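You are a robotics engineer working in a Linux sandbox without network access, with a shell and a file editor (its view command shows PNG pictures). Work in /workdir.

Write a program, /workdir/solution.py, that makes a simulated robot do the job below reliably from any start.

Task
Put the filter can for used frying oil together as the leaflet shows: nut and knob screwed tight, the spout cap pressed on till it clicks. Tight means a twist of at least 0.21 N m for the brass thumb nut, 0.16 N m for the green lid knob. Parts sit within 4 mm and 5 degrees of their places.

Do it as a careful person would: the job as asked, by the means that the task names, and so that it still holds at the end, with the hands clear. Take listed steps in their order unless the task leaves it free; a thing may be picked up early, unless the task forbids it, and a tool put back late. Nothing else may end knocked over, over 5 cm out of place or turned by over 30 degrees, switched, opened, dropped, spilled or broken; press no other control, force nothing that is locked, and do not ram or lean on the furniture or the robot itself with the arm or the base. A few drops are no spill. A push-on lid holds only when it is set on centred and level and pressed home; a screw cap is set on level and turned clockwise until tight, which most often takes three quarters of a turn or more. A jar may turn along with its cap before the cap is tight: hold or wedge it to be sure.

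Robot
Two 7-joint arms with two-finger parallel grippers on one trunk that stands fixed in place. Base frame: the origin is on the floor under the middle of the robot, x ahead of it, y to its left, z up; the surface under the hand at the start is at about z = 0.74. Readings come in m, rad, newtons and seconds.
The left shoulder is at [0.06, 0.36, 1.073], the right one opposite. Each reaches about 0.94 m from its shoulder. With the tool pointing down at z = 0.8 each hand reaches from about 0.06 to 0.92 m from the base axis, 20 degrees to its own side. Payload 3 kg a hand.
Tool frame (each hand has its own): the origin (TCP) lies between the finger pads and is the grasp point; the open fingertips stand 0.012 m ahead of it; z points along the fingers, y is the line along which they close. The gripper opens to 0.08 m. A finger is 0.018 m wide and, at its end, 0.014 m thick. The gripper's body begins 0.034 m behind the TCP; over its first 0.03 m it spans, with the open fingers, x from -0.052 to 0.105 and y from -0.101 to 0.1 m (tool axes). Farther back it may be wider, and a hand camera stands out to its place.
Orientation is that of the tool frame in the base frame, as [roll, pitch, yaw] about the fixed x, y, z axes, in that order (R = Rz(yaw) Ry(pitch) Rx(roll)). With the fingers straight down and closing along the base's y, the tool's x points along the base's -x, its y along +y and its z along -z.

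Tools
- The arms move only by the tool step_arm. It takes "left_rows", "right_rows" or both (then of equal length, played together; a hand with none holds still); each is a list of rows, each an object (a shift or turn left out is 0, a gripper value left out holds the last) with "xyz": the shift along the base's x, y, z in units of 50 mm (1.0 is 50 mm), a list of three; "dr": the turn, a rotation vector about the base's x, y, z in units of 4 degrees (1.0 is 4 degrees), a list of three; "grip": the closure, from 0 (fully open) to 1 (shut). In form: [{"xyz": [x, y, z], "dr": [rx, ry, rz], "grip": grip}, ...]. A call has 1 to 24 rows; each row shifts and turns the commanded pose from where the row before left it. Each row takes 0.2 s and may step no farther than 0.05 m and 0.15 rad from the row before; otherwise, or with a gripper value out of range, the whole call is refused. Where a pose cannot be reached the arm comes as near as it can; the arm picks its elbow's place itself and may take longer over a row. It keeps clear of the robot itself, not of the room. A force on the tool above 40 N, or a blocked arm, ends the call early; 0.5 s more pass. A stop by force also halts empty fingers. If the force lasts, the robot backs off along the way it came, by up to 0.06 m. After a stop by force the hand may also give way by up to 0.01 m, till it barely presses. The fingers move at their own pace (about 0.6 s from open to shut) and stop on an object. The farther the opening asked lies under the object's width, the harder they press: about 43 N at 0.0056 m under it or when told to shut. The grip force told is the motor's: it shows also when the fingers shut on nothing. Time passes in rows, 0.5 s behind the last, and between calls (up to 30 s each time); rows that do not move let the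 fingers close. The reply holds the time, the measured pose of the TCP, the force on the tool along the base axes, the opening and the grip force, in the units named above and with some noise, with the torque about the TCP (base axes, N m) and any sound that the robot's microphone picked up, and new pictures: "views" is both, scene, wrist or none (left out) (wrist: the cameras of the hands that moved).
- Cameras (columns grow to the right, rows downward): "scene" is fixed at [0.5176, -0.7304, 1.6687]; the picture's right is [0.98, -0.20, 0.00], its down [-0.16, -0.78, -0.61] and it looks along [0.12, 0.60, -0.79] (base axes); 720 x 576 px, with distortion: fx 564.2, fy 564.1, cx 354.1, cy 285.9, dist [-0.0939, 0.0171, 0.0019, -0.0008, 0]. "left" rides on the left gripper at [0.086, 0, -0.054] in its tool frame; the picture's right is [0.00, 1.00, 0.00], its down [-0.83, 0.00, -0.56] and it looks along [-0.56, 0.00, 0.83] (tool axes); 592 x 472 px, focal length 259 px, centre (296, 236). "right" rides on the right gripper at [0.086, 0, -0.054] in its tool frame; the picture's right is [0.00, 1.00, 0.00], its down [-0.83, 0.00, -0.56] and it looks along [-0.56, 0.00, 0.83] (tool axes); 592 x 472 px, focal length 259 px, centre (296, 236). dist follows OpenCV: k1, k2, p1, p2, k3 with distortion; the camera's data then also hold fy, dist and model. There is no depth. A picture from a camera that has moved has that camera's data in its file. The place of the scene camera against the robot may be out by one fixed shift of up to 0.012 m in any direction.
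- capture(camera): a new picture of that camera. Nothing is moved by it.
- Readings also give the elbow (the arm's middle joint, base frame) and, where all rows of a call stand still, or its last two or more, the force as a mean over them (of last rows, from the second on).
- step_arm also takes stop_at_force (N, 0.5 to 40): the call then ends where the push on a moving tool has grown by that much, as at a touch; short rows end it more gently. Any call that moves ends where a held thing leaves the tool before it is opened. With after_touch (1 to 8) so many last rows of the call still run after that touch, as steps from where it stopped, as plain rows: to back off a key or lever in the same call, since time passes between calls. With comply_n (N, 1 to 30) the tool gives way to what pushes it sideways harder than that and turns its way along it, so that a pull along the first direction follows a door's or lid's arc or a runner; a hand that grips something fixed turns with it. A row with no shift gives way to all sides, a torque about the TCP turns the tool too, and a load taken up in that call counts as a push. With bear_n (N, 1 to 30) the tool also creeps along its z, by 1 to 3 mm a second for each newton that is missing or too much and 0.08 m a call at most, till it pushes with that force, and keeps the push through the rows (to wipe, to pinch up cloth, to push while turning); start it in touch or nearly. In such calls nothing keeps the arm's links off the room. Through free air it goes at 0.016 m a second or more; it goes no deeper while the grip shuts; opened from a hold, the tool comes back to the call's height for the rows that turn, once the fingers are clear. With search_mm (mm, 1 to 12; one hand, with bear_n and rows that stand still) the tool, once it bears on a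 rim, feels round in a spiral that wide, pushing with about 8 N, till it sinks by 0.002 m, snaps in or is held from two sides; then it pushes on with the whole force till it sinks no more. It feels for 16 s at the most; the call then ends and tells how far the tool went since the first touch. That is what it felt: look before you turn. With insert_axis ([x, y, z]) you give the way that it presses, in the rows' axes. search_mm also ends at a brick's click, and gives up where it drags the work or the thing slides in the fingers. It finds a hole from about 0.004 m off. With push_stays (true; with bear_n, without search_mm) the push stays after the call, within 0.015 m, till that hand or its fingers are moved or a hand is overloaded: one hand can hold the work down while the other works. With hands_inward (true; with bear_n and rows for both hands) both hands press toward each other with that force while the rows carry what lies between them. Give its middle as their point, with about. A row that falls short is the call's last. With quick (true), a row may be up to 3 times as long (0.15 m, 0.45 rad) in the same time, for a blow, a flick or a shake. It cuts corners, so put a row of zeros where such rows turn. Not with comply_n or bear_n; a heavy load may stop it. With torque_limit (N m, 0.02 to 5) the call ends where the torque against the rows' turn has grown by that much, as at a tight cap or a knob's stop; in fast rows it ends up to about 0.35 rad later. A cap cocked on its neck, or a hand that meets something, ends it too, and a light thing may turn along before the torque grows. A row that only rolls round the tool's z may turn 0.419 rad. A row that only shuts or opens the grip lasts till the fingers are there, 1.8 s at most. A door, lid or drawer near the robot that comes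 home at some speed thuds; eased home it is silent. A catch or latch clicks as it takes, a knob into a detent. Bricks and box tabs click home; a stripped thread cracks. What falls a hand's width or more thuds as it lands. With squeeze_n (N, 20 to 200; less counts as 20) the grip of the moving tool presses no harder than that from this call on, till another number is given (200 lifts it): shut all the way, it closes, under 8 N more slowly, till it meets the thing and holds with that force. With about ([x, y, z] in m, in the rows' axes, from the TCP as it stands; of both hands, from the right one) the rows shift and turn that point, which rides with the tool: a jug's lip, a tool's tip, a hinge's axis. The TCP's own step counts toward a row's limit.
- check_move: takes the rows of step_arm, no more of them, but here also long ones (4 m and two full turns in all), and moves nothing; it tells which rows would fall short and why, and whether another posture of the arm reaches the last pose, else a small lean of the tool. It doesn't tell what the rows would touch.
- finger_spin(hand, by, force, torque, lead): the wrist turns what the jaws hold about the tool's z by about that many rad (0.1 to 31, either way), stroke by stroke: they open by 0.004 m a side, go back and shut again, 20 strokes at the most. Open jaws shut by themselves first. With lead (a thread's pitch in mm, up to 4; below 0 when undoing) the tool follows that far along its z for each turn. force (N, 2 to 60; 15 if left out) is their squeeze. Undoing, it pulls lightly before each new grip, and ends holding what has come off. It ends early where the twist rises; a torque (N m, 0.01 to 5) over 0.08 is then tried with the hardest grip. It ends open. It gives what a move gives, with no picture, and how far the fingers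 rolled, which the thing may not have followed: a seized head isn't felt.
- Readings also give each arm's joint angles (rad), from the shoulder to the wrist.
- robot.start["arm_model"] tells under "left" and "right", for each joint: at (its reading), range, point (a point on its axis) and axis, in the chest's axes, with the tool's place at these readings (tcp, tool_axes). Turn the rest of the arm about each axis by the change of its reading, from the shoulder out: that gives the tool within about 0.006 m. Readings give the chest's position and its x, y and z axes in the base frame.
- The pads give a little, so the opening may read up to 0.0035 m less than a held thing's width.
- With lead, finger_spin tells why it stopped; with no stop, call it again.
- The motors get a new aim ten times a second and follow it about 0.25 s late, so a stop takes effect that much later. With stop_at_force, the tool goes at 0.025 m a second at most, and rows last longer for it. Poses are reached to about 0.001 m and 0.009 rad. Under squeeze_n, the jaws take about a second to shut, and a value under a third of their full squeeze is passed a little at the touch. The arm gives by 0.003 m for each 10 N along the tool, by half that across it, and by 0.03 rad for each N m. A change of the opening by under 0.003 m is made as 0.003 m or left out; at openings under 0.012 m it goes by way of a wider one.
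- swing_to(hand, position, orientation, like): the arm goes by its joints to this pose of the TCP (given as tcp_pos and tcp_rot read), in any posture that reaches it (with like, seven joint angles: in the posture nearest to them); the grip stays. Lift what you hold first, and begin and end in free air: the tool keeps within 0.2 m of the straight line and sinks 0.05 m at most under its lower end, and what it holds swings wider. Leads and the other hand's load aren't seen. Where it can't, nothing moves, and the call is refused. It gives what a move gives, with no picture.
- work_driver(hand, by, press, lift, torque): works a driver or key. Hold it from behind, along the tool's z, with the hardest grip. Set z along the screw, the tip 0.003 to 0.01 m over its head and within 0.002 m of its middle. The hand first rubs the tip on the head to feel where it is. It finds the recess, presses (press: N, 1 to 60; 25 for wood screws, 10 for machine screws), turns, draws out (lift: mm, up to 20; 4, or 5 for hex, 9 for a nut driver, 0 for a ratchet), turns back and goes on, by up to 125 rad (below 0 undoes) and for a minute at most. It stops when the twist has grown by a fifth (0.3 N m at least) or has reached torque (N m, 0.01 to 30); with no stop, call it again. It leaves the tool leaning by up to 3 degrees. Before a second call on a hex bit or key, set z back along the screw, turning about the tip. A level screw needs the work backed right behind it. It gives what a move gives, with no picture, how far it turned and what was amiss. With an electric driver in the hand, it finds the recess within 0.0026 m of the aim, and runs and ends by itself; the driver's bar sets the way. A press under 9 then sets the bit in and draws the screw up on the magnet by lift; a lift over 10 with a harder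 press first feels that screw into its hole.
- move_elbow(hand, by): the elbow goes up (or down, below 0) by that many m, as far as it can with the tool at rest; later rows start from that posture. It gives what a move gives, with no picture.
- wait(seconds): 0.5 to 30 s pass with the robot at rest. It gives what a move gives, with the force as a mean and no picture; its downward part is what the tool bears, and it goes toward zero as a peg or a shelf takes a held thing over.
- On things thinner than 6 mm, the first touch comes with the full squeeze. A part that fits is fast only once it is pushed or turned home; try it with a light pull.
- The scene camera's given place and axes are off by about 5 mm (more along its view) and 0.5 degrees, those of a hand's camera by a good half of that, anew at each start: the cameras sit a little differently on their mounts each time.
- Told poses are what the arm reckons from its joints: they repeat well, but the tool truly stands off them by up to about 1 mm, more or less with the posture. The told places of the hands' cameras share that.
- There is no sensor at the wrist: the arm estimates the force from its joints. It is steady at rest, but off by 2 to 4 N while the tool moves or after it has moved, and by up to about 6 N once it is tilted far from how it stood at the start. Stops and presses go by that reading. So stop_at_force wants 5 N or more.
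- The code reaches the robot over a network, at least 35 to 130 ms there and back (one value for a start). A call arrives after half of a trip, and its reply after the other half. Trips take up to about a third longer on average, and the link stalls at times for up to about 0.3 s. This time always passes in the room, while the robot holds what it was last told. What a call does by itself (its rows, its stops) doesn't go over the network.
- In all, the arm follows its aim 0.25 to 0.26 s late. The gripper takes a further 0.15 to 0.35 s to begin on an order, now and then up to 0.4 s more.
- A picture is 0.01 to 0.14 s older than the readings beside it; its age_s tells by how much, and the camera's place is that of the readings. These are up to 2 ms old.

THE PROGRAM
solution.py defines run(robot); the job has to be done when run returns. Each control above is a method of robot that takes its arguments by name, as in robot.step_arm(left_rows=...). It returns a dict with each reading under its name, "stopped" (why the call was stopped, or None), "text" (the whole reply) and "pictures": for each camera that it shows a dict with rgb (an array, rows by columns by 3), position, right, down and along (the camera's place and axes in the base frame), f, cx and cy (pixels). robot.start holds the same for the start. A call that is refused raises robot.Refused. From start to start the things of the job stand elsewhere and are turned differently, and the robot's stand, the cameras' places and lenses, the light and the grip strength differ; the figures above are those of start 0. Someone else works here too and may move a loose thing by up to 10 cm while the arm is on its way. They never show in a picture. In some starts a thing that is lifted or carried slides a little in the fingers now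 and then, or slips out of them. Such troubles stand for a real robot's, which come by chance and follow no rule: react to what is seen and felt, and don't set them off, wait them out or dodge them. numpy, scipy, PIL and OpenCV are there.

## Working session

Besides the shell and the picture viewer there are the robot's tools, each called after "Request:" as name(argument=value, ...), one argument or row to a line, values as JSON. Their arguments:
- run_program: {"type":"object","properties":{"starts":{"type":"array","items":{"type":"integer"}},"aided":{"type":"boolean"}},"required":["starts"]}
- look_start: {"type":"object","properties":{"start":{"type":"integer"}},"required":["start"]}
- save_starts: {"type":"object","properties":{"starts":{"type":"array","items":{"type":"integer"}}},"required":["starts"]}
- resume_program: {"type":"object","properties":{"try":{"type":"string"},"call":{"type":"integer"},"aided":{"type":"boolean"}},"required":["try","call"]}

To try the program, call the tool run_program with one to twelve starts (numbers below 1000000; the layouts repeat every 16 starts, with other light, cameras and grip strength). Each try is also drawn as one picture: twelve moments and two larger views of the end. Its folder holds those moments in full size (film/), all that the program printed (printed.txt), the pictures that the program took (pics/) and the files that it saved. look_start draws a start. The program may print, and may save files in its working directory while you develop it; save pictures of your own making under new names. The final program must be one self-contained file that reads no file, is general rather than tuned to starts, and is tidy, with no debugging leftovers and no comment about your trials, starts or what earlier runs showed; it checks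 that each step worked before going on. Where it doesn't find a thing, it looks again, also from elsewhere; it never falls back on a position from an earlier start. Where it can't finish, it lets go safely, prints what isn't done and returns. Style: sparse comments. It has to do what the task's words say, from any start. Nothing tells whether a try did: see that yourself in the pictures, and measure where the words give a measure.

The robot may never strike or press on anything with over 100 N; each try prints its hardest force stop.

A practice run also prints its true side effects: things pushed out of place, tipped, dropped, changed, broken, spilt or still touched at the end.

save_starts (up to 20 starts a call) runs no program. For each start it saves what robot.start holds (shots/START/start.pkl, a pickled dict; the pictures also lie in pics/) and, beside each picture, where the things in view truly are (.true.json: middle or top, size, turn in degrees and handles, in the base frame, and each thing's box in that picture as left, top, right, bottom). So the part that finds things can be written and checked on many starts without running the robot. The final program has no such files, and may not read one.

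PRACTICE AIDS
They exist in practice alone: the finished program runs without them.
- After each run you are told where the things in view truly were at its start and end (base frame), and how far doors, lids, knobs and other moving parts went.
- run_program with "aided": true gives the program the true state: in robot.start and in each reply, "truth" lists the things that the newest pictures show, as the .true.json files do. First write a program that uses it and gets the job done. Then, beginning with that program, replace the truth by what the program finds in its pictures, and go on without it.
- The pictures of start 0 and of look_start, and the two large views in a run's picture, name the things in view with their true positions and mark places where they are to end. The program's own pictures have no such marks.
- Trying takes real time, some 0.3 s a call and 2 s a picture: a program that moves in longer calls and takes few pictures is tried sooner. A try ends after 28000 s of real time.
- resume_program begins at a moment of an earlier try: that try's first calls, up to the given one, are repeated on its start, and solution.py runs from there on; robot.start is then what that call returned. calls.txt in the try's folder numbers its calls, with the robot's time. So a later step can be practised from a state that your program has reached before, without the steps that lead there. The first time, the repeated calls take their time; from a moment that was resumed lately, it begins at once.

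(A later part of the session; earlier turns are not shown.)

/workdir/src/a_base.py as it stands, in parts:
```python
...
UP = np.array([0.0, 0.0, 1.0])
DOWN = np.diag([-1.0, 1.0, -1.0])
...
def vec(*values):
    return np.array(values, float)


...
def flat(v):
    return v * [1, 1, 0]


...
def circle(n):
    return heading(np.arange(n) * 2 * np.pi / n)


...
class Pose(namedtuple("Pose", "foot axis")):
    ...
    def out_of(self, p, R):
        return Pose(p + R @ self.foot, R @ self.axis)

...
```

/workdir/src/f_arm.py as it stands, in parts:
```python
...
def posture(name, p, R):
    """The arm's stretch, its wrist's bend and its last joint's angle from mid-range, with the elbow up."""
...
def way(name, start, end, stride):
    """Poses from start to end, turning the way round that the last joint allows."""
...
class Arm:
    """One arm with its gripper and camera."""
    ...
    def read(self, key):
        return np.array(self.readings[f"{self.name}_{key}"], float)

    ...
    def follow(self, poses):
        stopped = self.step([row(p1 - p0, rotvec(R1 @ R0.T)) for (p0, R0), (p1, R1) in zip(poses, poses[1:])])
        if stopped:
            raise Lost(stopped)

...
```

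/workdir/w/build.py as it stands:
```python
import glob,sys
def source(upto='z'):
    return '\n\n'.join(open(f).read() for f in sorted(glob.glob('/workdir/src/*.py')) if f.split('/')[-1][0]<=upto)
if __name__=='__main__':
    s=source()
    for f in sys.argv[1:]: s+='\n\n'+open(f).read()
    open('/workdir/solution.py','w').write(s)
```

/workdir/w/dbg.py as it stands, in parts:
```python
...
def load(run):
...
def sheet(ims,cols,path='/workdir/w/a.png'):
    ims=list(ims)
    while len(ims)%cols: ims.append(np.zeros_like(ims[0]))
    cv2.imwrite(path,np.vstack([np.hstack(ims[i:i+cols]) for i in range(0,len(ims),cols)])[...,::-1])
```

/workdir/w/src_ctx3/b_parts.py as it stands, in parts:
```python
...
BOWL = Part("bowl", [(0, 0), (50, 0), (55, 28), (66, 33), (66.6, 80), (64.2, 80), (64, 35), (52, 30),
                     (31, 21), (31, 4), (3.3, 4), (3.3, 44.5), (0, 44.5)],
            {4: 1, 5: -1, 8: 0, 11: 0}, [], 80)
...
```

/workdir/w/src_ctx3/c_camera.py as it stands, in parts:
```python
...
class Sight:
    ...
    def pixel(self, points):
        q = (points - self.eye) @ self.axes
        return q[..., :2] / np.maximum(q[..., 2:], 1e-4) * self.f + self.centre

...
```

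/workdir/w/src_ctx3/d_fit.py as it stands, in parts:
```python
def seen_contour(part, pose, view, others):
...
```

```bash
cd /workdir && grep -n -A70 'PICK CAP' runs/022_start3/dbg.txt | cut -c1-220 | head -75; grep strokes runs/022_*/dbg.txt
```

```text
98:[972 c503 v66] PICK CAP
99-[972 c503 v66]   plan left lean -20 cost 2.2
100-[998 c512 v68]   loose err [-0.3  0.3 -0. ] tilt 0.0/0 q [0.84, 0.84]
101-[998 c512 v68]   plan left lean -20 cost 2.2
102-[1008 c517 v69]   loose err [-0.2  0.3 -0.1] tilt 0.0/0 q [0.84, 0.83, 0.8]
103-[1020 c527 v71]   load hold [ 3.3 -0.1  4.8] -17.0 seen [ 6.5 -0.   2.4] -16.7 true [1.8 0.  7. ] tilt 3.1/0 q 0.73 op 21.1 F 42.9
104-[1020 c527 v71] PUT_IN LEFT
105-[1035 c532 v73]   load hold [ 3.3 -0.1  4.8] -17.0 seen [ 6.5 -0.   2.4] -16.7 true [ 3.1 -0.9  6.1] tilt 16.7/20 q 0.53 op 21.1 F 42.7
106-[1035 c532 v73]   level lid [702.6 -25.2 895.4] err [-0.4  1.7 -0.1] tilt 0.4/0 q [0.81, 0.71]
107-[1035 c532 v73]   level spout [705.4  79.  830.9] at [705.4  79.  839.4] tilt 0.0 q [0.58, 0.49]
108-[1047 c535 v73] STEADY_CAN RIGHT
109-[1060 c541 v74]   load hold [ 3.3 -0.1  4.8] -17.0 seen [ 6.5 -0.   2.4] -16.7 true [2.1 0.6 6.1] tilt 0.2/3 q 0.57 op 21.1 F 42.4
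110-[1060 c541 v74] !! Lost the lid is not where it was ['put_in', 'measure_mate', 'measure_level', 'check_seen'] op 21.1
111-[1060 c541 v74] SURVEY CAP
112-[1099 c559 v80]   spout 92 87.0
113-[1099 c559 v80]    lid err [0.7 0.7 0.5] tilt 0.0/0
114-[1102 c560 v80] PUT_IN LEFT
115-[1118 c566 v82]   load hold [ 3.3 -0.1  4.8] -17.0 seen [ 6.5 -0.   2.4] -16.7 true [2.6 0.3 6.7] tilt 17.1/20 q 0.61 op 21.1 F 43.4
116-[1118 c566 v82]   level lid [702.9 -25.2 895.7] err [0.  1.7 0.2] tilt 0.4/0 q [0.68, 0.83]
117-[1118 c566 v82]   level spout [705.4  79.  831.3] at [705.4  79.  839.8] tilt 0.1 q [0.56, 0.66]
118-[1127 c568 v82] STEADY_CAN RIGHT
119-[1141 c574 v83]   load hold [ 3.3 -0.1  4.8] -17.0 seen [ 6.5 -0.   2.4] -16.7 true [ 1.4 -0.3  6.6] tilt 0.1/3 q 0.55 op 21.1 F 43.0
120-[1141 c574 v83]   level lid [702.9 -25.2 895.7] err [0.  0.7 0.2] tilt 0.4/0 q [0.69, 0.83, 0.05]
121-[1141 c574 v83]   level spout [706.   79.1 830.6] at [706.   79.1 839.1] tilt 0.1 q [0.59, 0.63, 0.5]
122-[1153 c584 v83]   lowered to [0.1 0.9 2.9] F [-1.1  1.1 -0.5]
123-[1159 c589 v83]   >> heard: snap
124-[1160 c590 v83]   pressed [706.8  78.5 851.7] [-1.   4.7  9.7] [-0.9  0.1  0.9]
125-[1168 c593 v83] CHECK_FITTED LEFT CAP
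126-[1177 c597 v85]   level lid [703.3 -25.6 894.9] err [-0.6  1.3 -0.6] tilt 0.4/0 q [0.78, 0.73]
127-[1177 c597 v85]   spout -64 87.0
128-[1177 c597 v85] !! Trouble the cap does not sit right ['persist', 'fit_part', 'check_fitted'] op 21.1
129:[1177 c597 v85] PICK CAP
130-[1177 c597 v85]   plan right lean -30 cost 6.2
131-[1198 c604 v87]   loose err [-0.5  1.7  0.7] tilt 1.2/0 q [0.76, 0.82]
132-[1198 c604 v87]   plan left lean -25 cost 1.8
133-[1219 c610 v88]   loose err [-0.3  1.7  0.4] tilt 0.8/0 q [0.76, 0.8, 0.77]
134-[1233 c622 v89]   MOVED can [0.701, -0.028, 0.795] -> [0.704, -0.014, 0.806] tilt 13 yaw -93.0 -91.0
135-[1233 c622 v90]   load hold [3.3 0.  6.5] -25.1 seen [ 4.6 -0.1  5.8] -25.1 true [ 2.1 -0.4  6.7] tilt 1.1/13 q 0.21 op 21.1 F 43.6
136-[1233 c622 v90] PUT_IN LEFT
137-[1233 c622 v90] PUT_DOWN LEFT
138-[1240 c625 v90] !! Lost something is in the left hand's way ['persist', 'fit_part', 'put_down', 'travel'] op 20.7
139-[1240 c625 v90] SURVEY CAP
140-[1250 c628 v90]   MOVED can [0.704, -0.014, 0.806] -> [0.535, 0.245, 0.979] tilt 74 yaw -91.0 7.0
141-[1253 c630 v91]   MOVED can [0.535, 0.245, 0.979] -> [0.68, 0.241, 0.977] tilt 71 yaw 7.0 4.0
142-[1258 c632 v92]   MOVED can [0.68, 0.241, 0.977] -> [0.434, 0.382, 0.978] tilt 69 yaw 4.0 3.0
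143-[1266 c637 v93]   MOVED can [0.434, 0.382, 0.978] -> [0.393, 0.42, 0.997] tilt 56 yaw 3.0 0.0
144-[1276 c643 v96]    lid err [321.3 250.4 137.5] tilt 0.0/140
145-[1284 c646 v96]   MOVED can [0.393, 0.42, 0.997] -> [0.406, 0.049, 0.977] tilt 68 yaw 0.0 -3.0
146-[1288 c648 v97]   MOVED can [0.406, 0.049, 0.977] -> [0.609, 0.028, 0.976] tilt 67 yaw -3.0 -2.0
147-[1294 c650 v98]   MOVED can [0.609, 0.028, 0.976] -> [0.649, 0.42, 0.977] tilt 67 yaw -2.0 0.0
148-[1303 c654 v99]   MOVED can [0.649, 0.42, 0.977] -> [0.396, 0.421, 0.996] tilt 55 yaw 0.0 -1.0
149-[1313 c660 v102]    lid err [321.3 250.4 137.5] tilt 0.0/140
150-[1313 c660 v102] !! Lost the cap is not to be seen ['run', '<genexpr>', 'persist', 'survey'] op 20.7
151-[1313 c660 v102] SURVEY CAP
152-[1323 c664 v102]   MOVED can [0.392, 0.423, 0.996] -> [0.542, 0.241, 0.977] tilt 70 yaw 2.0 1.0
153-[1326 c666 v103]   MOVED can [0.542, 0.241, 0.977] -> [0.689, 0.243, 0.976] tilt 67 yaw 1.0 2.0
154-[1331 c668 v104]   MOVED can [0.689, 0.243, 0.976] -> [0.438, 0.384, 0.976] tilt 68 yaw 2.0 3.0
155-[1338 c672 v105]   MOVED can [0.438, 0.384, 0.976] -> [0.398, 0.416, 0.997] tilt 54 yaw 3.0 -6.0
156-[1348 c678 v108]    lid err [321.3 250.4 137.5] tilt 0.0/140
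157-[1356 c681 v108]   MOVED can [0.397, 0.415, 0.997] -> [0.41, 0.049, 0.976] tilt 67 yaw -6.0 -4.0
158-[1360 c683 v109]   MOVED can [0.41, 0.049, 0.976] -> [0.613, 0.031, 0.975] tilt 66 yaw -4.0 0.0
159-[1366 c685 v110]   MOVED can [0.613, 0.031, 0.975] -> [0.651, 0.425, 0.974] tilt 67 yaw 0.0 3.0
160-[1375 c689 v111]   MOVED can [0.651, 0.425, 0.974] -> [0.395, 0.418, 0.995] tilt 56 yaw 3.0 -3.0
161-[1385 c695 v114]    lid err [321.3 250.4 137.5] tilt 0.0/140
162-[1385 c695 v114] !! Lost the cap is not to be seen ['run', '<genexpr>', 'persist', 'survey'] op 20.7
163-[1385 c695 v114] SURVEY CAP
164-[1395 c699 v114]   MOVED can [0.391, 0.418, 0.994] -> [0.55, 0.24, 0.973] tilt 67 yaw -3.0 0.0
165-[1399 c701 v115]   MOVED can [0.55, 0.24, 0.973] -> [0.694, 0.242, 0.972] tilt 65 yaw 0.0 2.0
166-[1403 c703 v116]   MOVED can [0.694, 0.242, 0.972] -> [0.448, 0.383, 0.972] tilt 63 yaw 2.0 1.0
167-[1410 c707 v117]   MOVED can [0.448, 0.383, 0.972] -> [0.406, 0.419, 0.994] tilt 51 yaw 1.0 -3.0
168-[1420 c713 v120]    lid err [321.3 250.4 137.5] tilt 0.0/140
169-[1428 c716 v120]   MOVED can [0.406, 0.416, 0.994] -> [0.417, 0.049, 0.972] tilt 63 yaw -4.0 -1.0
170-[1432 c718 v121]   MOVED can [0.417, 0.049, 0.972] -> [0.62, 0.031, 0.973] tilt 62 yaw -1.0 0.0
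171-[1438 c720 v122]   MOVED can [0.62, 0.031, 0.973] -> [0.664, 0.422, 0.973] tilt 60 yaw 0.0 -1.0
172-[1449 c725 v123]   MOVED can [0.664, 0.422, 0.973] -> [0.404, 0.418, 0.994] tilt 51 yaw -1.0 -4.0
runs/022_start2/dbg.txt:[609 c304 v45]   strokes L-0.01 L0.00 L-0.02 L0.01 L-0.02 L0.00 L-0.03 L-0.02 L0.11 s0.08 L0.16 s0.33 s0.29
runs/022_start2/dbg.txt:[1045 c533 v80]   strokes L0.07 L0.06 L-0.06 L-0.08 L0.16 s0.50 s0.30
runs/022_start3/dbg.txt:[548 c278 v34]   strokes L-0.06 L-0.03 L-0.01 L0.00 L-0.01 L-0.01 L-0.03 L-0.03 L0.10 L0.06 s0.31 s0.24 s0.14 s0.26
runs/022_start3/dbg.txt:[963 c499 v64]   strokes L0.05 L0.00 L0.01 L0.07 L0.22 s0.32 s0.12 s0.13 s0.48
```

View /workdir/runs/022_start3/film.png

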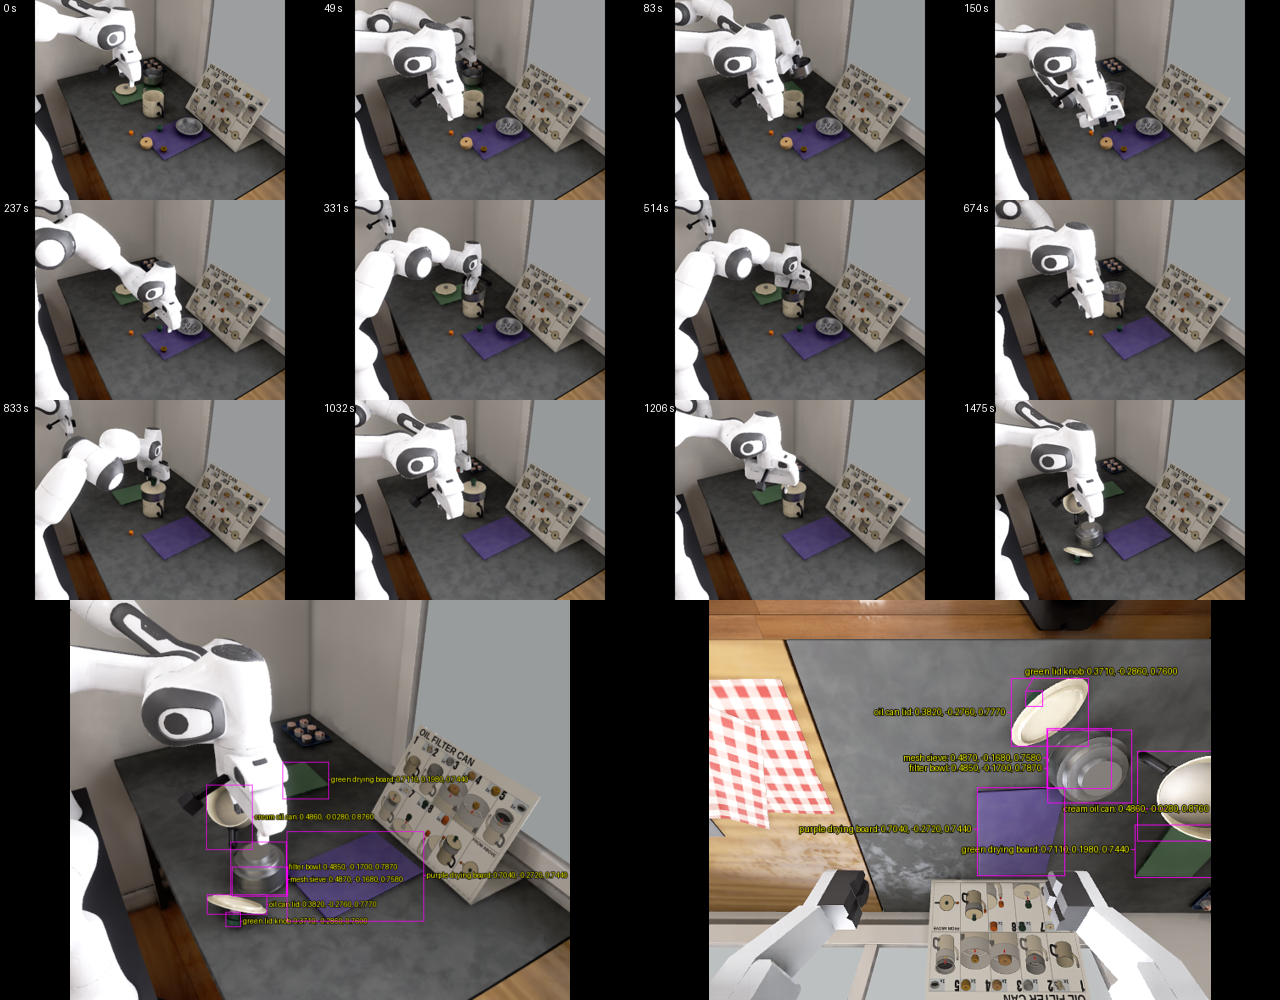

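```bash
cd /workdir && ls -l --time-style=full-iso runs/022_start*/calls.txt runs/022_start*/dbg.txt runs/019_start*/calls.txt | cut -c24-; grep END runs/022_*/dbg.txt | cut -c1-300; head -40 runs/022_start0/dbg.txt | cut -c1-200; tail -8 runs/022_start0/dbg.txt | cut -c1-200
```

```text
t  9469 1970-01-01 00:00:00.000000000 +0000 runs/019_start14/calls.txt
t 13806 1970-01-01 00:00:00.000000000 +0000 runs/019_start3/calls.txt
t  9233 1970-01-01 00:00:00.000000000 +0000 runs/019_start4/calls.txt
t  3094 1970-01-01 00:00:00.000000000 +0000 runs/022_start0/calls.txt
t  4890 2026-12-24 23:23:16.868277639 +0000 runs/022_start0/dbg.txt
t 11178 1970-01-01 00:00:00.000000000 +0000 runs/022_start2/calls.txt
t  9960 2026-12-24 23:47:10.189340467 +0000 runs/022_start2/dbg.txt
t 15540 1970-01-01 00:00:00.000000000 +0000 runs/022_start3/calls.txt
t 13554 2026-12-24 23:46:00.951377568 +0000 runs/022_start3/dbg.txt
runs/022_start0/dbg.txt:[260 c155 v29] END bowl [-7.7 -3.3 58. ] 9 | cartridge [-201.7 -114.3  -84. ] 0 | nut [-120.7 -320.3 -104. ] 0 | sieve [  77.3 -268.3 -128.5] 0 | lid [-147.7  269.7 -150.5] 6 | knob [-252.7 -254.3 -182. ] 0 | cap [ 163.2 -154.5  -96. ] 0 cpu 19
runs/022_start2/dbg.txt:[1087 c538 v82] END bowl [ 1.1 -0.3 -0. ] 0 | cartridge [ 1.1 -1.3 -0. ] 0 | nut [ 1.1 -0.3 -0. ] 0 | sieve [ 2.1 -2.3 -0.5] 0 | lid [ 1.1 -2.3 -0.5] 0 | knob [ 1.1 -2.3  0. ] 0 | cap [ -99.4 -256.7  -94. ] 89 cpu 652
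runs/022_start3/dbg.txt:[1475 c736 v126] END bowl [  85.3 -586.1 -272. ] 176 | cartridge [  84.3 -586.1 -228. ] 176 | nut [  85.3 -586.1 -274. ] 176 | sieve [  87.3 -585.1 -330.5] 176 | lid [ -17.7 -693.1 -336.5] 140 | knob [ -28.7 -703.1 -376. ] 140 | cap [82.5 -3.4 65. ] 53 cpu 45
[0 c0 v0] SURVEY BOWL
[32 c20 v6]   calib 0.78 [ 1.2 -1.2 -1.9] [-0.1  0.   0.2]
[32 c20 v6]   calib 0.75 [ 0.8 -1.6  8.4] [-0.1 -0.3  0.2]
[32 c20 v6]   spout 102 103.0
[32 c20 v6]    can err [-1.   1.3  0. ] tilt 0.0/0 | sieve err [0.5 0.5 0.5] tilt 0.0/0 | lid err [-0.6 -1.3 -1.1] tilt 5.5/6 | bowl err [-1.1 -0.4 -0.5] tilt 0.7/0 | cartridge err [ 0.8 -0.2 -0. ] ti
[32 c20 v6] PICK BOWL
[32 c20 v6]   plan left lean -30 cost 1.9
[54 c26 v8]   loose err [-0.2 -0.5 -1.2] tilt 0.3/0 q [0.69, 0.74]
[54 c26 v8]   plan left lean -30 cost 2.0
[62 c30 v9]   loose err [-0.5 -0.5 -0.8] tilt 0.4/0 q [0.68, 0.73, 0.62]
[76 c43 v11]   load hold [17.2 67.8 28.1] -28.2 seen [17.2 67.8 28.1] -28.2 true [15.2 64.5 29.1] tilt 2.3/1 q 0.12 op 3.3 F 43.2
[76 c43 v11] PUT_IN LEFT
[91 c48 v13]   load hold [17.7 68.7 29.1] -28.1 seen [17.7 68.7 29.1] -28.1 true [13.2 64.3 31. ] tilt 5.1/7 q 0.11 op 2.6 F 43.1
[91 c48 v13]   level can [741.4 -69.6 740.2] err [-1.4  1.3  0.2] tilt 0.3/0 q [0.78, 0.8]
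[100 c52 v14]   load hold [18.1 69.6 29.9] -28.5 seen [18.1 69.6 29.9] -28.5 true [13.4 64.4 31.5] tilt 0.4/5 q 0.21 op 2.6 F 43.1
[100 c52 v14]   level can [741.7 -69.6 739.9] err [-1.2  1.2 -0.1] tilt 0.3/0 q [0.78, 0.79, 0.56]
[114 c63 v14] !! Trouble the bowl stops short of its place ['fit_part', 'put_in', 'lower'] op 2.6
[114 c63 v14] PUT_IN LEFT
[123 c67 v16]   load hold [18.  69.6 29.7] -27.4 seen [18.  69.6 29.7] -27.4 true [13.3 64.2 31.8] tilt 7.0/7 q 0.12 op 2.6 F 42.6
[123 c67 v16]   level can [742.5 -69.6 740. ] err [-0.4  1.3  0. ] tilt 0.2/0 q [0.82, 0.8]
[131 c70 v17]   load hold [18.1 69.6 29.9] -27.7 seen [18.1 69.6 29.9] -27.7 true [13.3 63.8 31.6] tilt 0.3/6 q 0.12 op 2.6 F 42.5
[131 c70 v17]   level can [742.4 -69.6 739.9] err [-0.6  1.2 -0.1] tilt 0.2/0 q [0.82, 0.79, 0.55]
[145 c81 v17] !! Trouble the bowl stops short of its place ['fit_part', 'put_in', 'lower'] op 2.6
[145 c81 v17] PUT_IN LEFT
[152 c85 v19]   load hold [18.3 69.6 30.3] -28.6 seen [18.3 69.6 30.3] -28.6 true [13.  63.5 31.8] tilt 21.6/19 q 0.22 op 2.6 F 42.9
[152 c85 v19]   level can [742.  -69.9 739.8] err [-0.8  0.9 -0.2] tilt 0.3/0 q [0.82, 0.78]
[159 c89 v20]   load hold [18.3 69.6 30.4] -28.2 seen [18.3 69.6 30.4] -28.2 true [13.2 64.2 31.2] tilt 0.6/7 q 0.13 op 2.6 F 42.0
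[159 c89 v20]   level can [742.2 -69.9 739.8] err [-0.7  1.  -0.2] tilt 0.2/0 q [0.82, 0.77, 0.63]
[174 c100 v20] !! Trouble the bowl stops short of its place ['fit_part', 'put_in', 'lower'] op 2.6
[174 c100 v20] PUT_IN LEFT
[181 c104 v22]   load hold [18.5 69.8 30.9] -29.0 seen [18.5 69.8 30.9] -29.0 true [13.8 64.2 31.7] tilt 21.9/19 q 0.26 op 2.6 F 43.1
[181 c104 v22]   level can [741.7 -70.1 740.2] err [-0.2  0.8  0.2] tilt 0.2/0 q [0.82, 0.77]
[187 c107 v23]   load hold [18.4 69.8 30.7] -28.1 seen [18.4 69.8 30.7] -28.1 true [13.6 63.5 31.1] tilt 1.0/7 q 0.14 op 2.6 F 43.0
[187 c107 v23]   level can [741.8 -70.2 739.9] err [-0.2  0.7 -0.1] tilt 0.1/0 q [0.8, 0.78, 0.65]
[200 c118 v23] !! Trouble the bowl stops short of its place ['fit_part', 'put_in', 'lower'] op 2.6
[200 c118 v23] PUT_IN LEFT
[208 c122 v25]   load hold [19. 70. 32.] -29.6 seen [19. 70. 32.] -29.6 true [13.3 63.5 31.8] tilt 22.4/19 q 0.29 op 2.6 F 43.2
[208 c122 v25]   level can [741.6 -70.2 739.6] err [-0.3  0.6 -0.4] tilt 0.2/0 q [0.81, 0.77]
[214 c125 v26]   load hold [18.9 70.  31.8] -29.0 seen [18.9 70.  31.8] -29.0 true [12.9 63.6 31.5] tilt 0.7/8 q 0.13 op 2.6 F 43.1
[214 c125 v26]   level can [741.8 -70.2 739.8] err [-0.1  0.7 -0.2] tilt 0.2/0 q [0.79, 0.77, 0.64]
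[242 c143 v29]   load hold [19.4 70.3 33. ] -30.2 seen [19.4 70.3 33. ] -30.2 true [13.5 64.2 31.9] tilt 0.3/9 q 0.15 op 2.6 F 43.1
[242 c143 v29]   level can [741.8 -69.9 739.9] err [-0.2  1.  -0.1] tilt 0.2/0 q [0.79, 0.77, 0.69]
[256 c154 v29] !! Trouble the bowl stops short of its place ['fit_part', 'put_in', 'lower'] op 2.6
[256 c154 v29] PUT_DOWN LEFT
[260 c155 v29] STOP stopped in row 16 (left hand): the held thing left the tool; the commanded pose is now the measured one
[260 c155 v29]   >> heard: thud
[260 c155 v29] !! Lost the bowl slipped out of the fingers ['put_down', 'travel', 'follow', 'step'] op 2.6
[260 c155 v29] END bowl [-7.7 -3.3 58. ] 9 | cartridge [-201.7 -114.3  -84. ] 0 | nut [-120.7 -320.3 -104. ] 0 | sieve [  77.3 -268.3 -128.5] 0 | lid [-147.7  269.7 -150.5] 6 | knob [-252.7 -254.3 -18
```

```bash
cd /workdir && sed -n '/PICK NUT/,$p' runs/022_start2/dbg.txt | grep -v '  load\|  level' | cut -c1-200 | head -80; grep spout runs/022_start3/dbg.txt | head -8 | cut -c1-80
```

```text
[207 c106 v26] PICK NUT
[207 c106 v26]   plan right lean 10 cost 0.9
[213 c107 v26] STOP stopped in row 23 (left hand): the arm was blocked; the commanded pose is now the measured one
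[213 c107 v26]   >> the left forearm leant on something, up to 15 N
[213 c107 v26] !! Lost stopped in row 23 (left hand): the arm was blocked; the commanded pose is now the measured one ['pick', 'use', 'park', 'travel', 'follow'] op 56.5
[213 c107 v26] SURVEY NUT
[216 c108 v26]   >> the left forearm leant on something, up to 5 N
[246 c127 v32]   spout 92 95.0
[246 c127 v32]    bowl err [ 0.3 -1.   0. ] tilt 0.0/0 | sieve err [-0.9  0.6  0.3] tilt 6.3/7 | lid err [ 2.3  0.1 -1.8] tilt 1.5/0 | knob err [-1.  -1.3 -1.7] tilt 77.2/76 | nut err [-0.1 -0.2  0. ]
[246 c127 v32] PICK NUT
[246 c127 v32]   plan right lean 10 cost 0.9
[267 c134 v34]   loose err [ 0.1 -0.4  0. ] tilt 0.0/0 q [0.8, 0.8]
[267 c134 v34]   plan right lean 10 cost 0.9
[277 c138 v35]   loose err [ 0.1 -0.3  0. ] tilt 0.0/0 q [0.8, 0.79, 0.8]
[290 c148 v37] PUT_IN RIGHT
[290 c148 v37] PUT_DOWN RIGHT
[308 c154 v37] PICK NUT
[308 c154 v37]   plan right lean 0 cost 2.0
[320 c160 v39]   loose err [ 0.  -0.7 -0. ] tilt 0.0/0 q [0.8, 0.77]
[320 c160 v39]   plan right lean 0 cost 2.0
[328 c164 v40]   loose err [ 0.  -0.6  0. ] tilt 0.0/0 q [0.79, 0.76, 0.78]
[343 c177 v42] PUT_IN RIGHT
[376 c191 v45]   lowered to [0.2 0.2 7.5] F [-0.7 -0.5  0.4]
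[609 c304 v45]   strokes L-0.01 L0.00 L-0.02 L0.01 L-0.02 L0.00 L-0.03 L-0.02 L0.11 s0.08 L0.16 s0.33 s0.29
[609 c304 v45] CHECK_FITTED RIGHT NUT
[616 c308 v47]   spout 92 93.0
[616 c308 v47]   FITTED nut [ 1.1 -0.3 -0. ] 0
[616 c308 v47] PICK SIEVE
[616 c308 v47]   plan right lean 0 cost 0.4
[630 c314 v49]   loose err [-0.6 -0.   0.3] tilt 6.9/7 q [0.9, 0.81]
[630 c314 v49]   plan right lean 0 cost 0.4
[641 c318 v50]   loose err [-0.4  0.   0.2] tilt 6.9/7 q [0.9, 0.8, 0.85]
[656 c331 v52] PUT_IN RIGHT
[690 c350 v55]   lowered to [ 0.3 -0.1 17.6] F [-1.7 -0.4  2. ]
[694 c353 v55] CHECK_FITTED RIGHT SIEVE
[703 c357 v57]   FITTED sieve [ 1.1 -0.3 -0.5] 0
[703 c357 v57] PICK LID
[703 c357 v57]   plan right lean 0 cost 0.0
[716 c363 v59]   loose err [ 0.2 -0.3 -0.4] tilt 0.5/0 q [0.82, 0.82]
[716 c363 v59]   plan right lean 0 cost 0.0
[726 c367 v60]   loose err [ 0.4 -0.1 -0.6] tilt 0.2/0 q [0.81, 0.79, 0.79]
[741 c380 v62] PUT_IN RIGHT
[775 c395 v65]   lowered to [ 0.5  0.3 -1.2] F [-1.1  0.   0.7]
[778 c398 v65] CHECK_FITTED RIGHT LID
[786 c402 v67]   FITTED lid [ 1.1 -0.3 -0.5] 0
[786 c402 v67] PICK KNOB
[786 c402 v67]   plan right lean -30 cost 5.1
[807 c410 v69]   loose err [-0.9  0.3  0.4] tilt 77.1/76 q [0.55, 0.6]
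[807 c410 v69]   plan right lean -30 cost 4.5
[816 c414 v70]   loose err [-0.8  0.3  0.1] tilt 80.8/76 q [0.58, 0.57, 0.59]
[829 c425 v72] PUT_IN RIGHT
[829 c425 v72] PUT_DOWN RIGHT
[852 c432 v72] PICK KNOB
[852 c432 v72]   plan right lean 0 cost 1.7
[867 c439 v74]   loose err [-0.2 -0.1 -0. ] tilt 0.0/0 q [0.62, 0.62]
[867 c439 v74]   plan right lean 0 cost 1.7
[876 c443 v75]   loose err [-0.1 -0.1 -0. ] tilt 0.0/0 q [0.62, 0.62, 0.59]
[891 c456 v77] PUT_IN RIGHT
[924 c471 v80]   lowered to [-0.3  0.1  3.3] F [-0.9 -0.9  1.8]
[1045 c533 v80]   strokes L0.07 L0.06 L-0.06 L-0.08 L0.16 s0.50 s0.30
[1045 c533 v80] CHECK_FITTED RIGHT KNOB
[1052 c537 v82]   spout 94 93.0
[1052 c537 v82]   FITTED knob [ 1.1 -2.3  0. ] 0
[1052 c537 v82] PICK CAP
[1052 c537 v82] MAKE_ROOM CAP
[1052 c537 v82] !! Trouble neither hand can take the cap ['pick', 'plan', 'make_room'] op 30.6
[1052 c537 v82] PICK CAP
[1052 c537 v82] MAKE_ROOM CAP
[1052 c537 v82] !! Trouble neither hand can take the cap ['pick', 'plan', 'make_room'] op 30.6
[1052 c537 v82] PICK CAP
[1052 c537 v82] MAKE_ROOM CAP
[1052 c537 v82] !! Trouble neither hand can take the cap ['pick', 'plan', 'make_room'] op 30.6
[1052 c537 v82] PICK CAP
[1052 c537 v82] MAKE_ROOM CAP
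[1052 c537 v82] !! Trouble neither hand can take the cap ['pick', 'plan', 'make_room'] op 30.6
[1052 c537 v82] PICK CAP
[1052 c537 v82] MAKE_ROOM CAP
[1052 c537 v82] !! Trouble neither hand can take the cap ['pick', 'plan', 'make_room'] op 30.6
[1052 c537 v82] PICK CAP
[1052 c537 v82] MAKE_ROOM CAP
[32 c20 v6]   spout 90 90.0
[223 c116 v26]   spout -128 90.0
[556 c282 v36]   spout 88 88.0
[972 c503 v66]   spout 92 87.0
[1035 c532 v73]   level spout [705.4  79.  830.9] at [705.4  79.  839.4] tilt 0.
[1099 c559 v80]   spout 92 87.0
[1118 c566 v82]   level spout [705.4  79.  831.3] at [705.4  79.  839.8] tilt 0.
[1141 c574 v83]   level spout [706.   79.1 830.6] at [706.   79.1 839.1] tilt 0.
```

```bash
cd /workdir && sed -n 95,112p runs/022_start2/calls.txt | cut -c1-150; cat > w/x.py <<'E'
def run(robot):
    out=open('dbg.txt','w')
    def P(*a): print(*a,file=out,flush=True)
    r=dict(robot.start); r['pictures']=None
    arm=Arm.__new__(Arm); arm.robot,arm.name,arm.readings,arm.load,arm.sounds=robot,'left',r,None,[]
    def say(): P(np.round(arm.p,3),np.round(arm.read('tcp_rot'),2),arm.read('joint angles'),arm.read('elbow'),np.round(posture('left',arm.p,arm.R),2),[l for l in arm.readings['text'].splitlines() if 'lean' in l])
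    say()
    p,R=vec(.38,.42,1.12),DOWN
    level=max(arm.p[2],p[2])
    stops=[(arm.p,arm.R),(flat(arm.p)+level*UP,arm.R),(flat(p)+level*UP,R)]
    poses=[q for a,b in zip(stops,stops[1:]) for q in way('left',a,b,.04)]
    for k in range(0,len(poses)-1,3):
        try: arm.follow(poses[k:k+4])
        except Trouble as t: P(t); break
        say()
    robot.capture(camera='scene')
    P(robot.start['arm_model'] if 'arm_model' in robot.start else None)
E
python w/build.py w/x.py
```

```text
95 184.5 s step_arm
96 185.4 s step_arm
97 186.2 s step_arm
98 187.1 s step_arm
99 187.9 s step_arm
100 192.8 s step_arm
101 194.0 s step_arm
102 195.7 s step_arm
103 199.9 s step_arm
104 200.7 s step_arm
105 206.1 s step_arm
106 207.0 s step_arm
107 212.8 s step_arm
108 215.7 s step_arm
109 217.0 s step_arm
110 217.8 s step_arm
111 220.1 s step_arm
112 221.3 s step_arm
```

Request:
resume_program(
  try="022_start2",
  call=106,
)

```text
start 2: the program ran to its end; ended at 217 s after 8 calls; force stops 0; side effects: none; picture: runs/023_start2/film.png
truly, at the start (base frame, m): cream oil can middle [0.669, -0.076, 0.795], turned -85.0 degrees; filter bowl middle [0.759, 0.202, 0.788], turned -112.0 degrees; filter cartridge middle [0.439, -0.206, 0.754], turned 158.0 degrees; mesh sieve middle [0.716, -0.453, 0.76], turned -121.0 degrees; oil can lid middle [0.531, 0.16, 0.766], turned -167.0 degrees; brass thumb nut middle [0.527, -0.391, 0.757], turned 89.0 degrees; green lid knob middle [0.5, -0.461, 0.755], turned -8.0 degrees; spout cap middle [0.565, -0.226, 0.751], turned -9.0 degrees; green drying board middle [0.674, 0.154, 0.744], turned -89.0 degrees; purple drying board middle [0.649, -0.339, 0.744], turned -91.0 degrees
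truly, at the end (base frame, m): cream oil can middle [0.669, -0.076, 0.795], turned -85.0 degrees; filter bowl middle [0.67, -0.075, 0.86], turned -143.0 degrees; filter cartridge middle [0.67, -0.074, 0.838], turned -157.0 degrees; mesh sieve middle [0.716, -0.453, 0.76], turned -121.0 degrees; oil can lid middle [0.531, 0.16, 0.766], turned -167.0 degrees; brass thumb nut middle [0.527, -0.391, 0.757], turned 89.0 degrees; green lid knob middle [0.5, -0.461, 0.755], turned -8.0 degrees; spout cap middle [0.565, -0.226, 0.751], turned -9.0 degrees
```

```bash
cd /workdir; cat runs/023_start2/dbg.txt; ls runs/023_start2/pics runs/023_start2/film; python - <<'E'
import pickle,numpy as np
d=pickle.load(open('/workdir/shots/2/start.pkl','rb'))
print(d['arm_model']['left'])
E
```

```text
[ 0.655 -0.076  0.935] [ 3.14 -0.   -3.14] [ 0.82   0.752 -0.262  1.328  0.201  1.091  0.534] [0.2632 0.1742 1.2491] [0.65 1.08 1.42] []
[ 0.655 -0.076  1.045] [ 3.14 -0.   -3.14] [ 0.806  0.668 -0.264  1.18   0.168  1.318  0.557] [0.254  0.1878 1.272 ] [0.67 1.31 1.42] []
[ 0.654 -0.076  1.12 ] [ 3.14 -0.   -3.14] [ 0.778  0.682 -0.257  0.963  0.161  1.517  0.571] [0.261  0.1911 1.268 ] [0.7  1.51 1.42] []
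[0.6   0.022 1.12 ] [ 3.14 -0.   -3.14] [ 0.815  0.26  -0.291  1.611  0.077  1.285  0.511] [0.1849 0.2609 1.358 ] [0.61 1.28 1.35] []
[0.545 0.122 1.119] [ 3.14  0.   -3.14] [ 0.78  -0.056 -0.316  2.007 -0.019  1.187  0.471] [0.1211 0.3359 1.393 ] [0.52 1.19 1.24] []
[0.49  0.221 1.119] [-3.14  0.    3.14] [ 0.768 -0.356 -0.41   2.292 -0.152  1.182  0.436] [0.0552 0.4109 1.396 ] [0.44 1.17 1.1 ] []
[0.435 0.32  1.12 ] [-3.14  0.01  3.14] [ 0.651 -0.644 -0.464  2.491 -0.284  1.246  0.36 ] [-0.021   0.4681  1.3701] [0.38 1.2  0.89] []
stopped in row 3 (left hand): the arm was blocked; the commanded pose is now the measured one
{'left': {'at': [0.3735, 0.01676, 0.11257, 2.00399, -0.00227, 1.11893, 0.4873], 'range': [[-2.86234, 2.86234], [-1.72788, 1.72788], [-2.86234, 2.86234], [0.10472, 3.03687], [-2.86234, 2.86234], [-0.57596, 3.12414], [-3.64774, 2.07694]], 'point': [[0.06, 0.36, 0.0], [0.06, 0.36, 0.0], [0.0649, 0.3581, 0.316], [0.1379, 0.3195, 0.3146], [0.4752, 0.141, 0.2219], [0.4752, 0.141, 0.2219], [0.5532, 0.0998, 0.115]], 'axis': [[0.0, 0.0, -1.0], [0.3649, 0.931, 0.0], [-0.0157, 0.0061, -0.9999], [0.4672, 0.8841, -0.0019], [-0.7958, 0.4215, 0.4349], [0.4681, 0.8837, 0.0002], [-0.0017, 0.0007, 1.0]], 'slides': [False, False, False, False, False, False, False], 'tcp': [0.5534, 0.0997, 0.015], 'tool_axes': [[-1.0, -0.0001, -0.0017], [-0.0001, 1.0, -0.0007], [0.0017, -0.0007, -1.0]]}, 'right': {'at': [-0.06318, -0.45675, -0.02723, 2.43264, -0.01326, 1.16605, -0.08098], 'range': [[-2.86234, 2.86234], [-1.72788, 1.72788], [-2.86234, 2.86234], [0.10472, 3.03687], [-2.86234, 2.86234], [-0.57596, 3.12414], [-3.64774, 2.07694]], 'point': [[0.06, -0.36, 0.0], [0.06, -0.36, 0.0], [-0.0791, -0.3512, 0.2836], [-0.0054, -0.3581, 0.32], [0.3787, -0.3909, 0.2444], [0.3787, -0.3909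, 0.2444], [0.4663, -0.3982, 0.1374]], 'axis': [[0.0, 0.0, 1.0], [0.0632, 0.998, 0.0], [-0.4401, 0.0279, 0.8975], [0.0875, 0.9961, 0.012], [0.9159, -0.0757, -0.3942], [0.0823, 0.9966, -0.0002], [-0.0005, -0.0002, -1.0]], 'slides': [False, False, False, False, False, False, False], 'tcp': [0.4663, -0.3982, 0.0374], 'tool_axes': [[-1.0, 0.0014, 0.0005], [0.0014, 1.0, -0.0002], [-0.0005, -0.0002, -1.0]]}}
runs/023_start2/film:
00_0s.png
01_16s.png
02_27s.png
03_54s.png
04_70s.png
05_82s.png
06_103s.png
07_119s.png
08_141s.png
09_171s.png
10_193s.png
11_217s.png

runs/023_start2/pics:
134_left.json
134_left.png
142_scene.json
142_scene.png
{'at': [0.3735, 0.01676, 0.11257, 2.00399, -0.00227, 1.11893, 0.4873], 'range': [[-2.86234, 2.86234], [-1.72788, 1.72788], [-2.86234, 2.86234], [0.10472, 3.03687], [-2.86234, 2.86234], [-0.57596, 3.12414], [-3.64774, 2.07694]], 'point': [[0.06, 0.36, 0.0], [0.06, 0.36, 0.0], [0.0649, 0.3581, 0.316], [0.1379, 0.3195, 0.3146], [0.4752, 0.141, 0.2219], [0.4752, 0.141, 0.2219], [0.5532, 0.0998, 0.115]], 'axis': [[0.0, 0.0, -1.0], [0.3649, 0.931, 0.0], [-0.0157, 0.0061, -0.9999], [0.4672, 0.8841, -0.0019], [-0.7958, 0.4215, 0.4349], [0.4681, 0.8837, 0.0002], [-0.0017, 0.0007, 1.0]], 'slides': [False, False, False, False, False, False, False], 'tcp': [0.5534, 0.0997, 0.015], 'tool_axes': [[-1.0, -0.0001, -0.0017], [-0.0001, 1.0, -0.0007], [0.0017, -0.0007, -1.0]]}
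```

View /workdir/runs/023_start2/pics/142_scene.png

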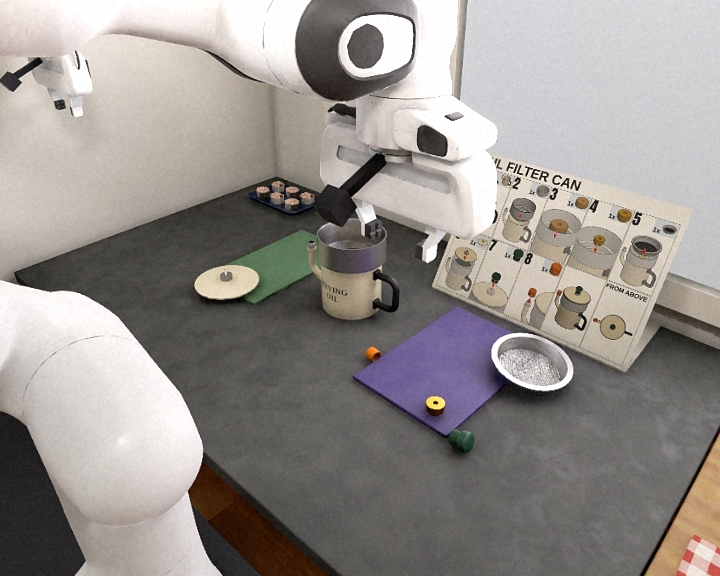

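```bash
cd /workdir/w && cat > t.py <<'E'
from dbg import *
V,d=load('022_start0')
ims=[]
def ov(v,part,hold,col):
    v2=copy(v); v2.load=None
    im=v.rgb.copy()
    for q in v.pixel(seen_contour(part,hold.out_of(*v.tool),v2,())[0]): cv2.circle(im,(int(q[0]),int(q[1])),1,col,-1)
    return im[::-1,::-1]
for i in (9,10,12,13):
    v=V[i]; ims.append(ov(v,BOWL,v.load.seen if v.load else V[10].load.seen,(255,0,0)))
sheet(ims,2)
E
python t.py
```

```text
(no output)
```

View /workdir/w/a.png

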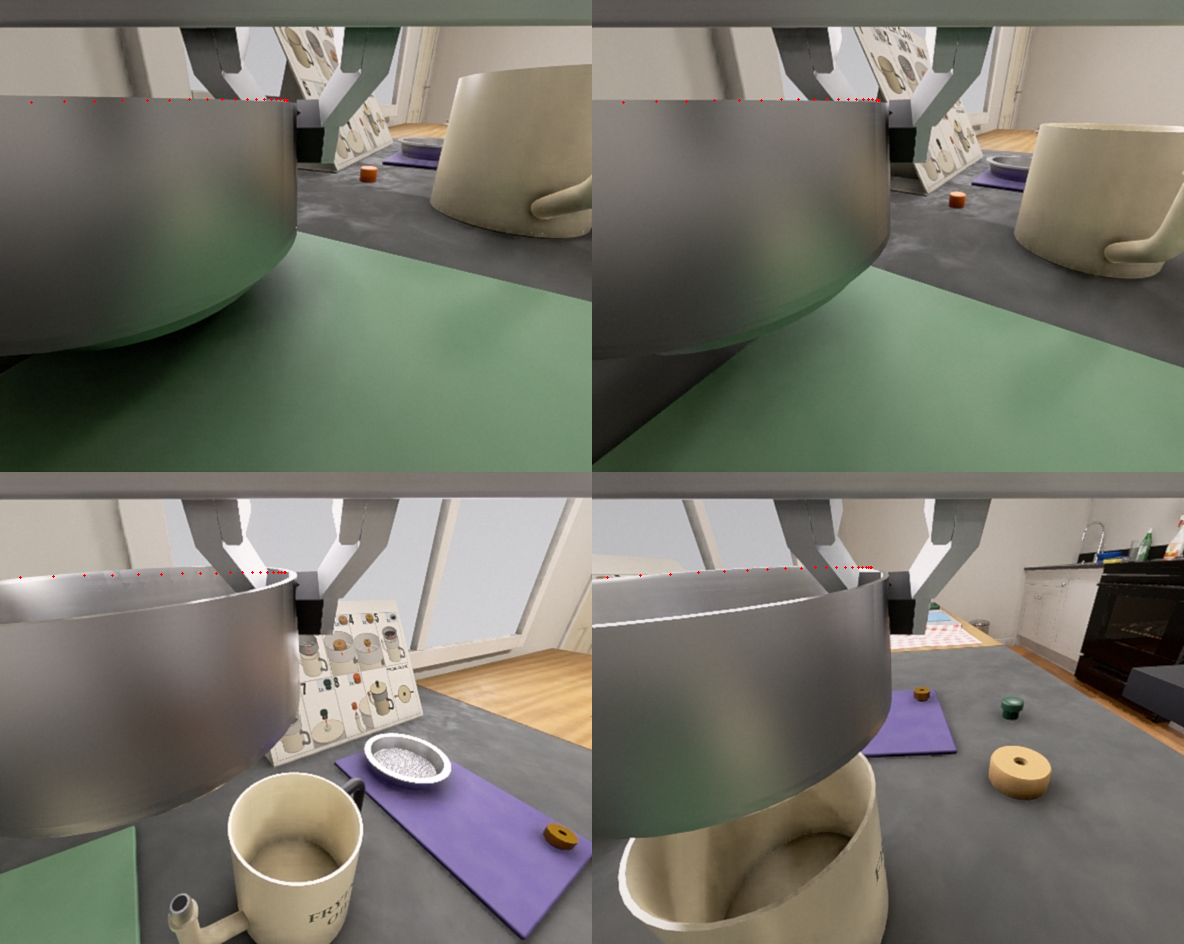

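```bash
cd /workdir && ls runs/022_start0/film; python - <<'E'
import cv2
im=cv2.imread('/workdir/runs/022_start0/film.png'); print(im.shape); cv2.imwrite('/workdir/w/a.png',im[400:])
E
tail -3 runs/022_start0/calls.txt; grep -l "left the tool" runs/*/printed.txt runs/*/dbg.txt
```

```text
00_0s.png
01_16s.png
02_31s.png
03_54s.png
04_70s.png
05_90s.png
06_114s.png
07_137s.png
08_165s.png
09_194s.png
10_228s.png
11_260s.png
(1000, 1280, 3)
153 254.4 s step_arm
154 256.2 s step_arm
155 260.1 s step_arm
runs/022_start0/dbg.txt
```

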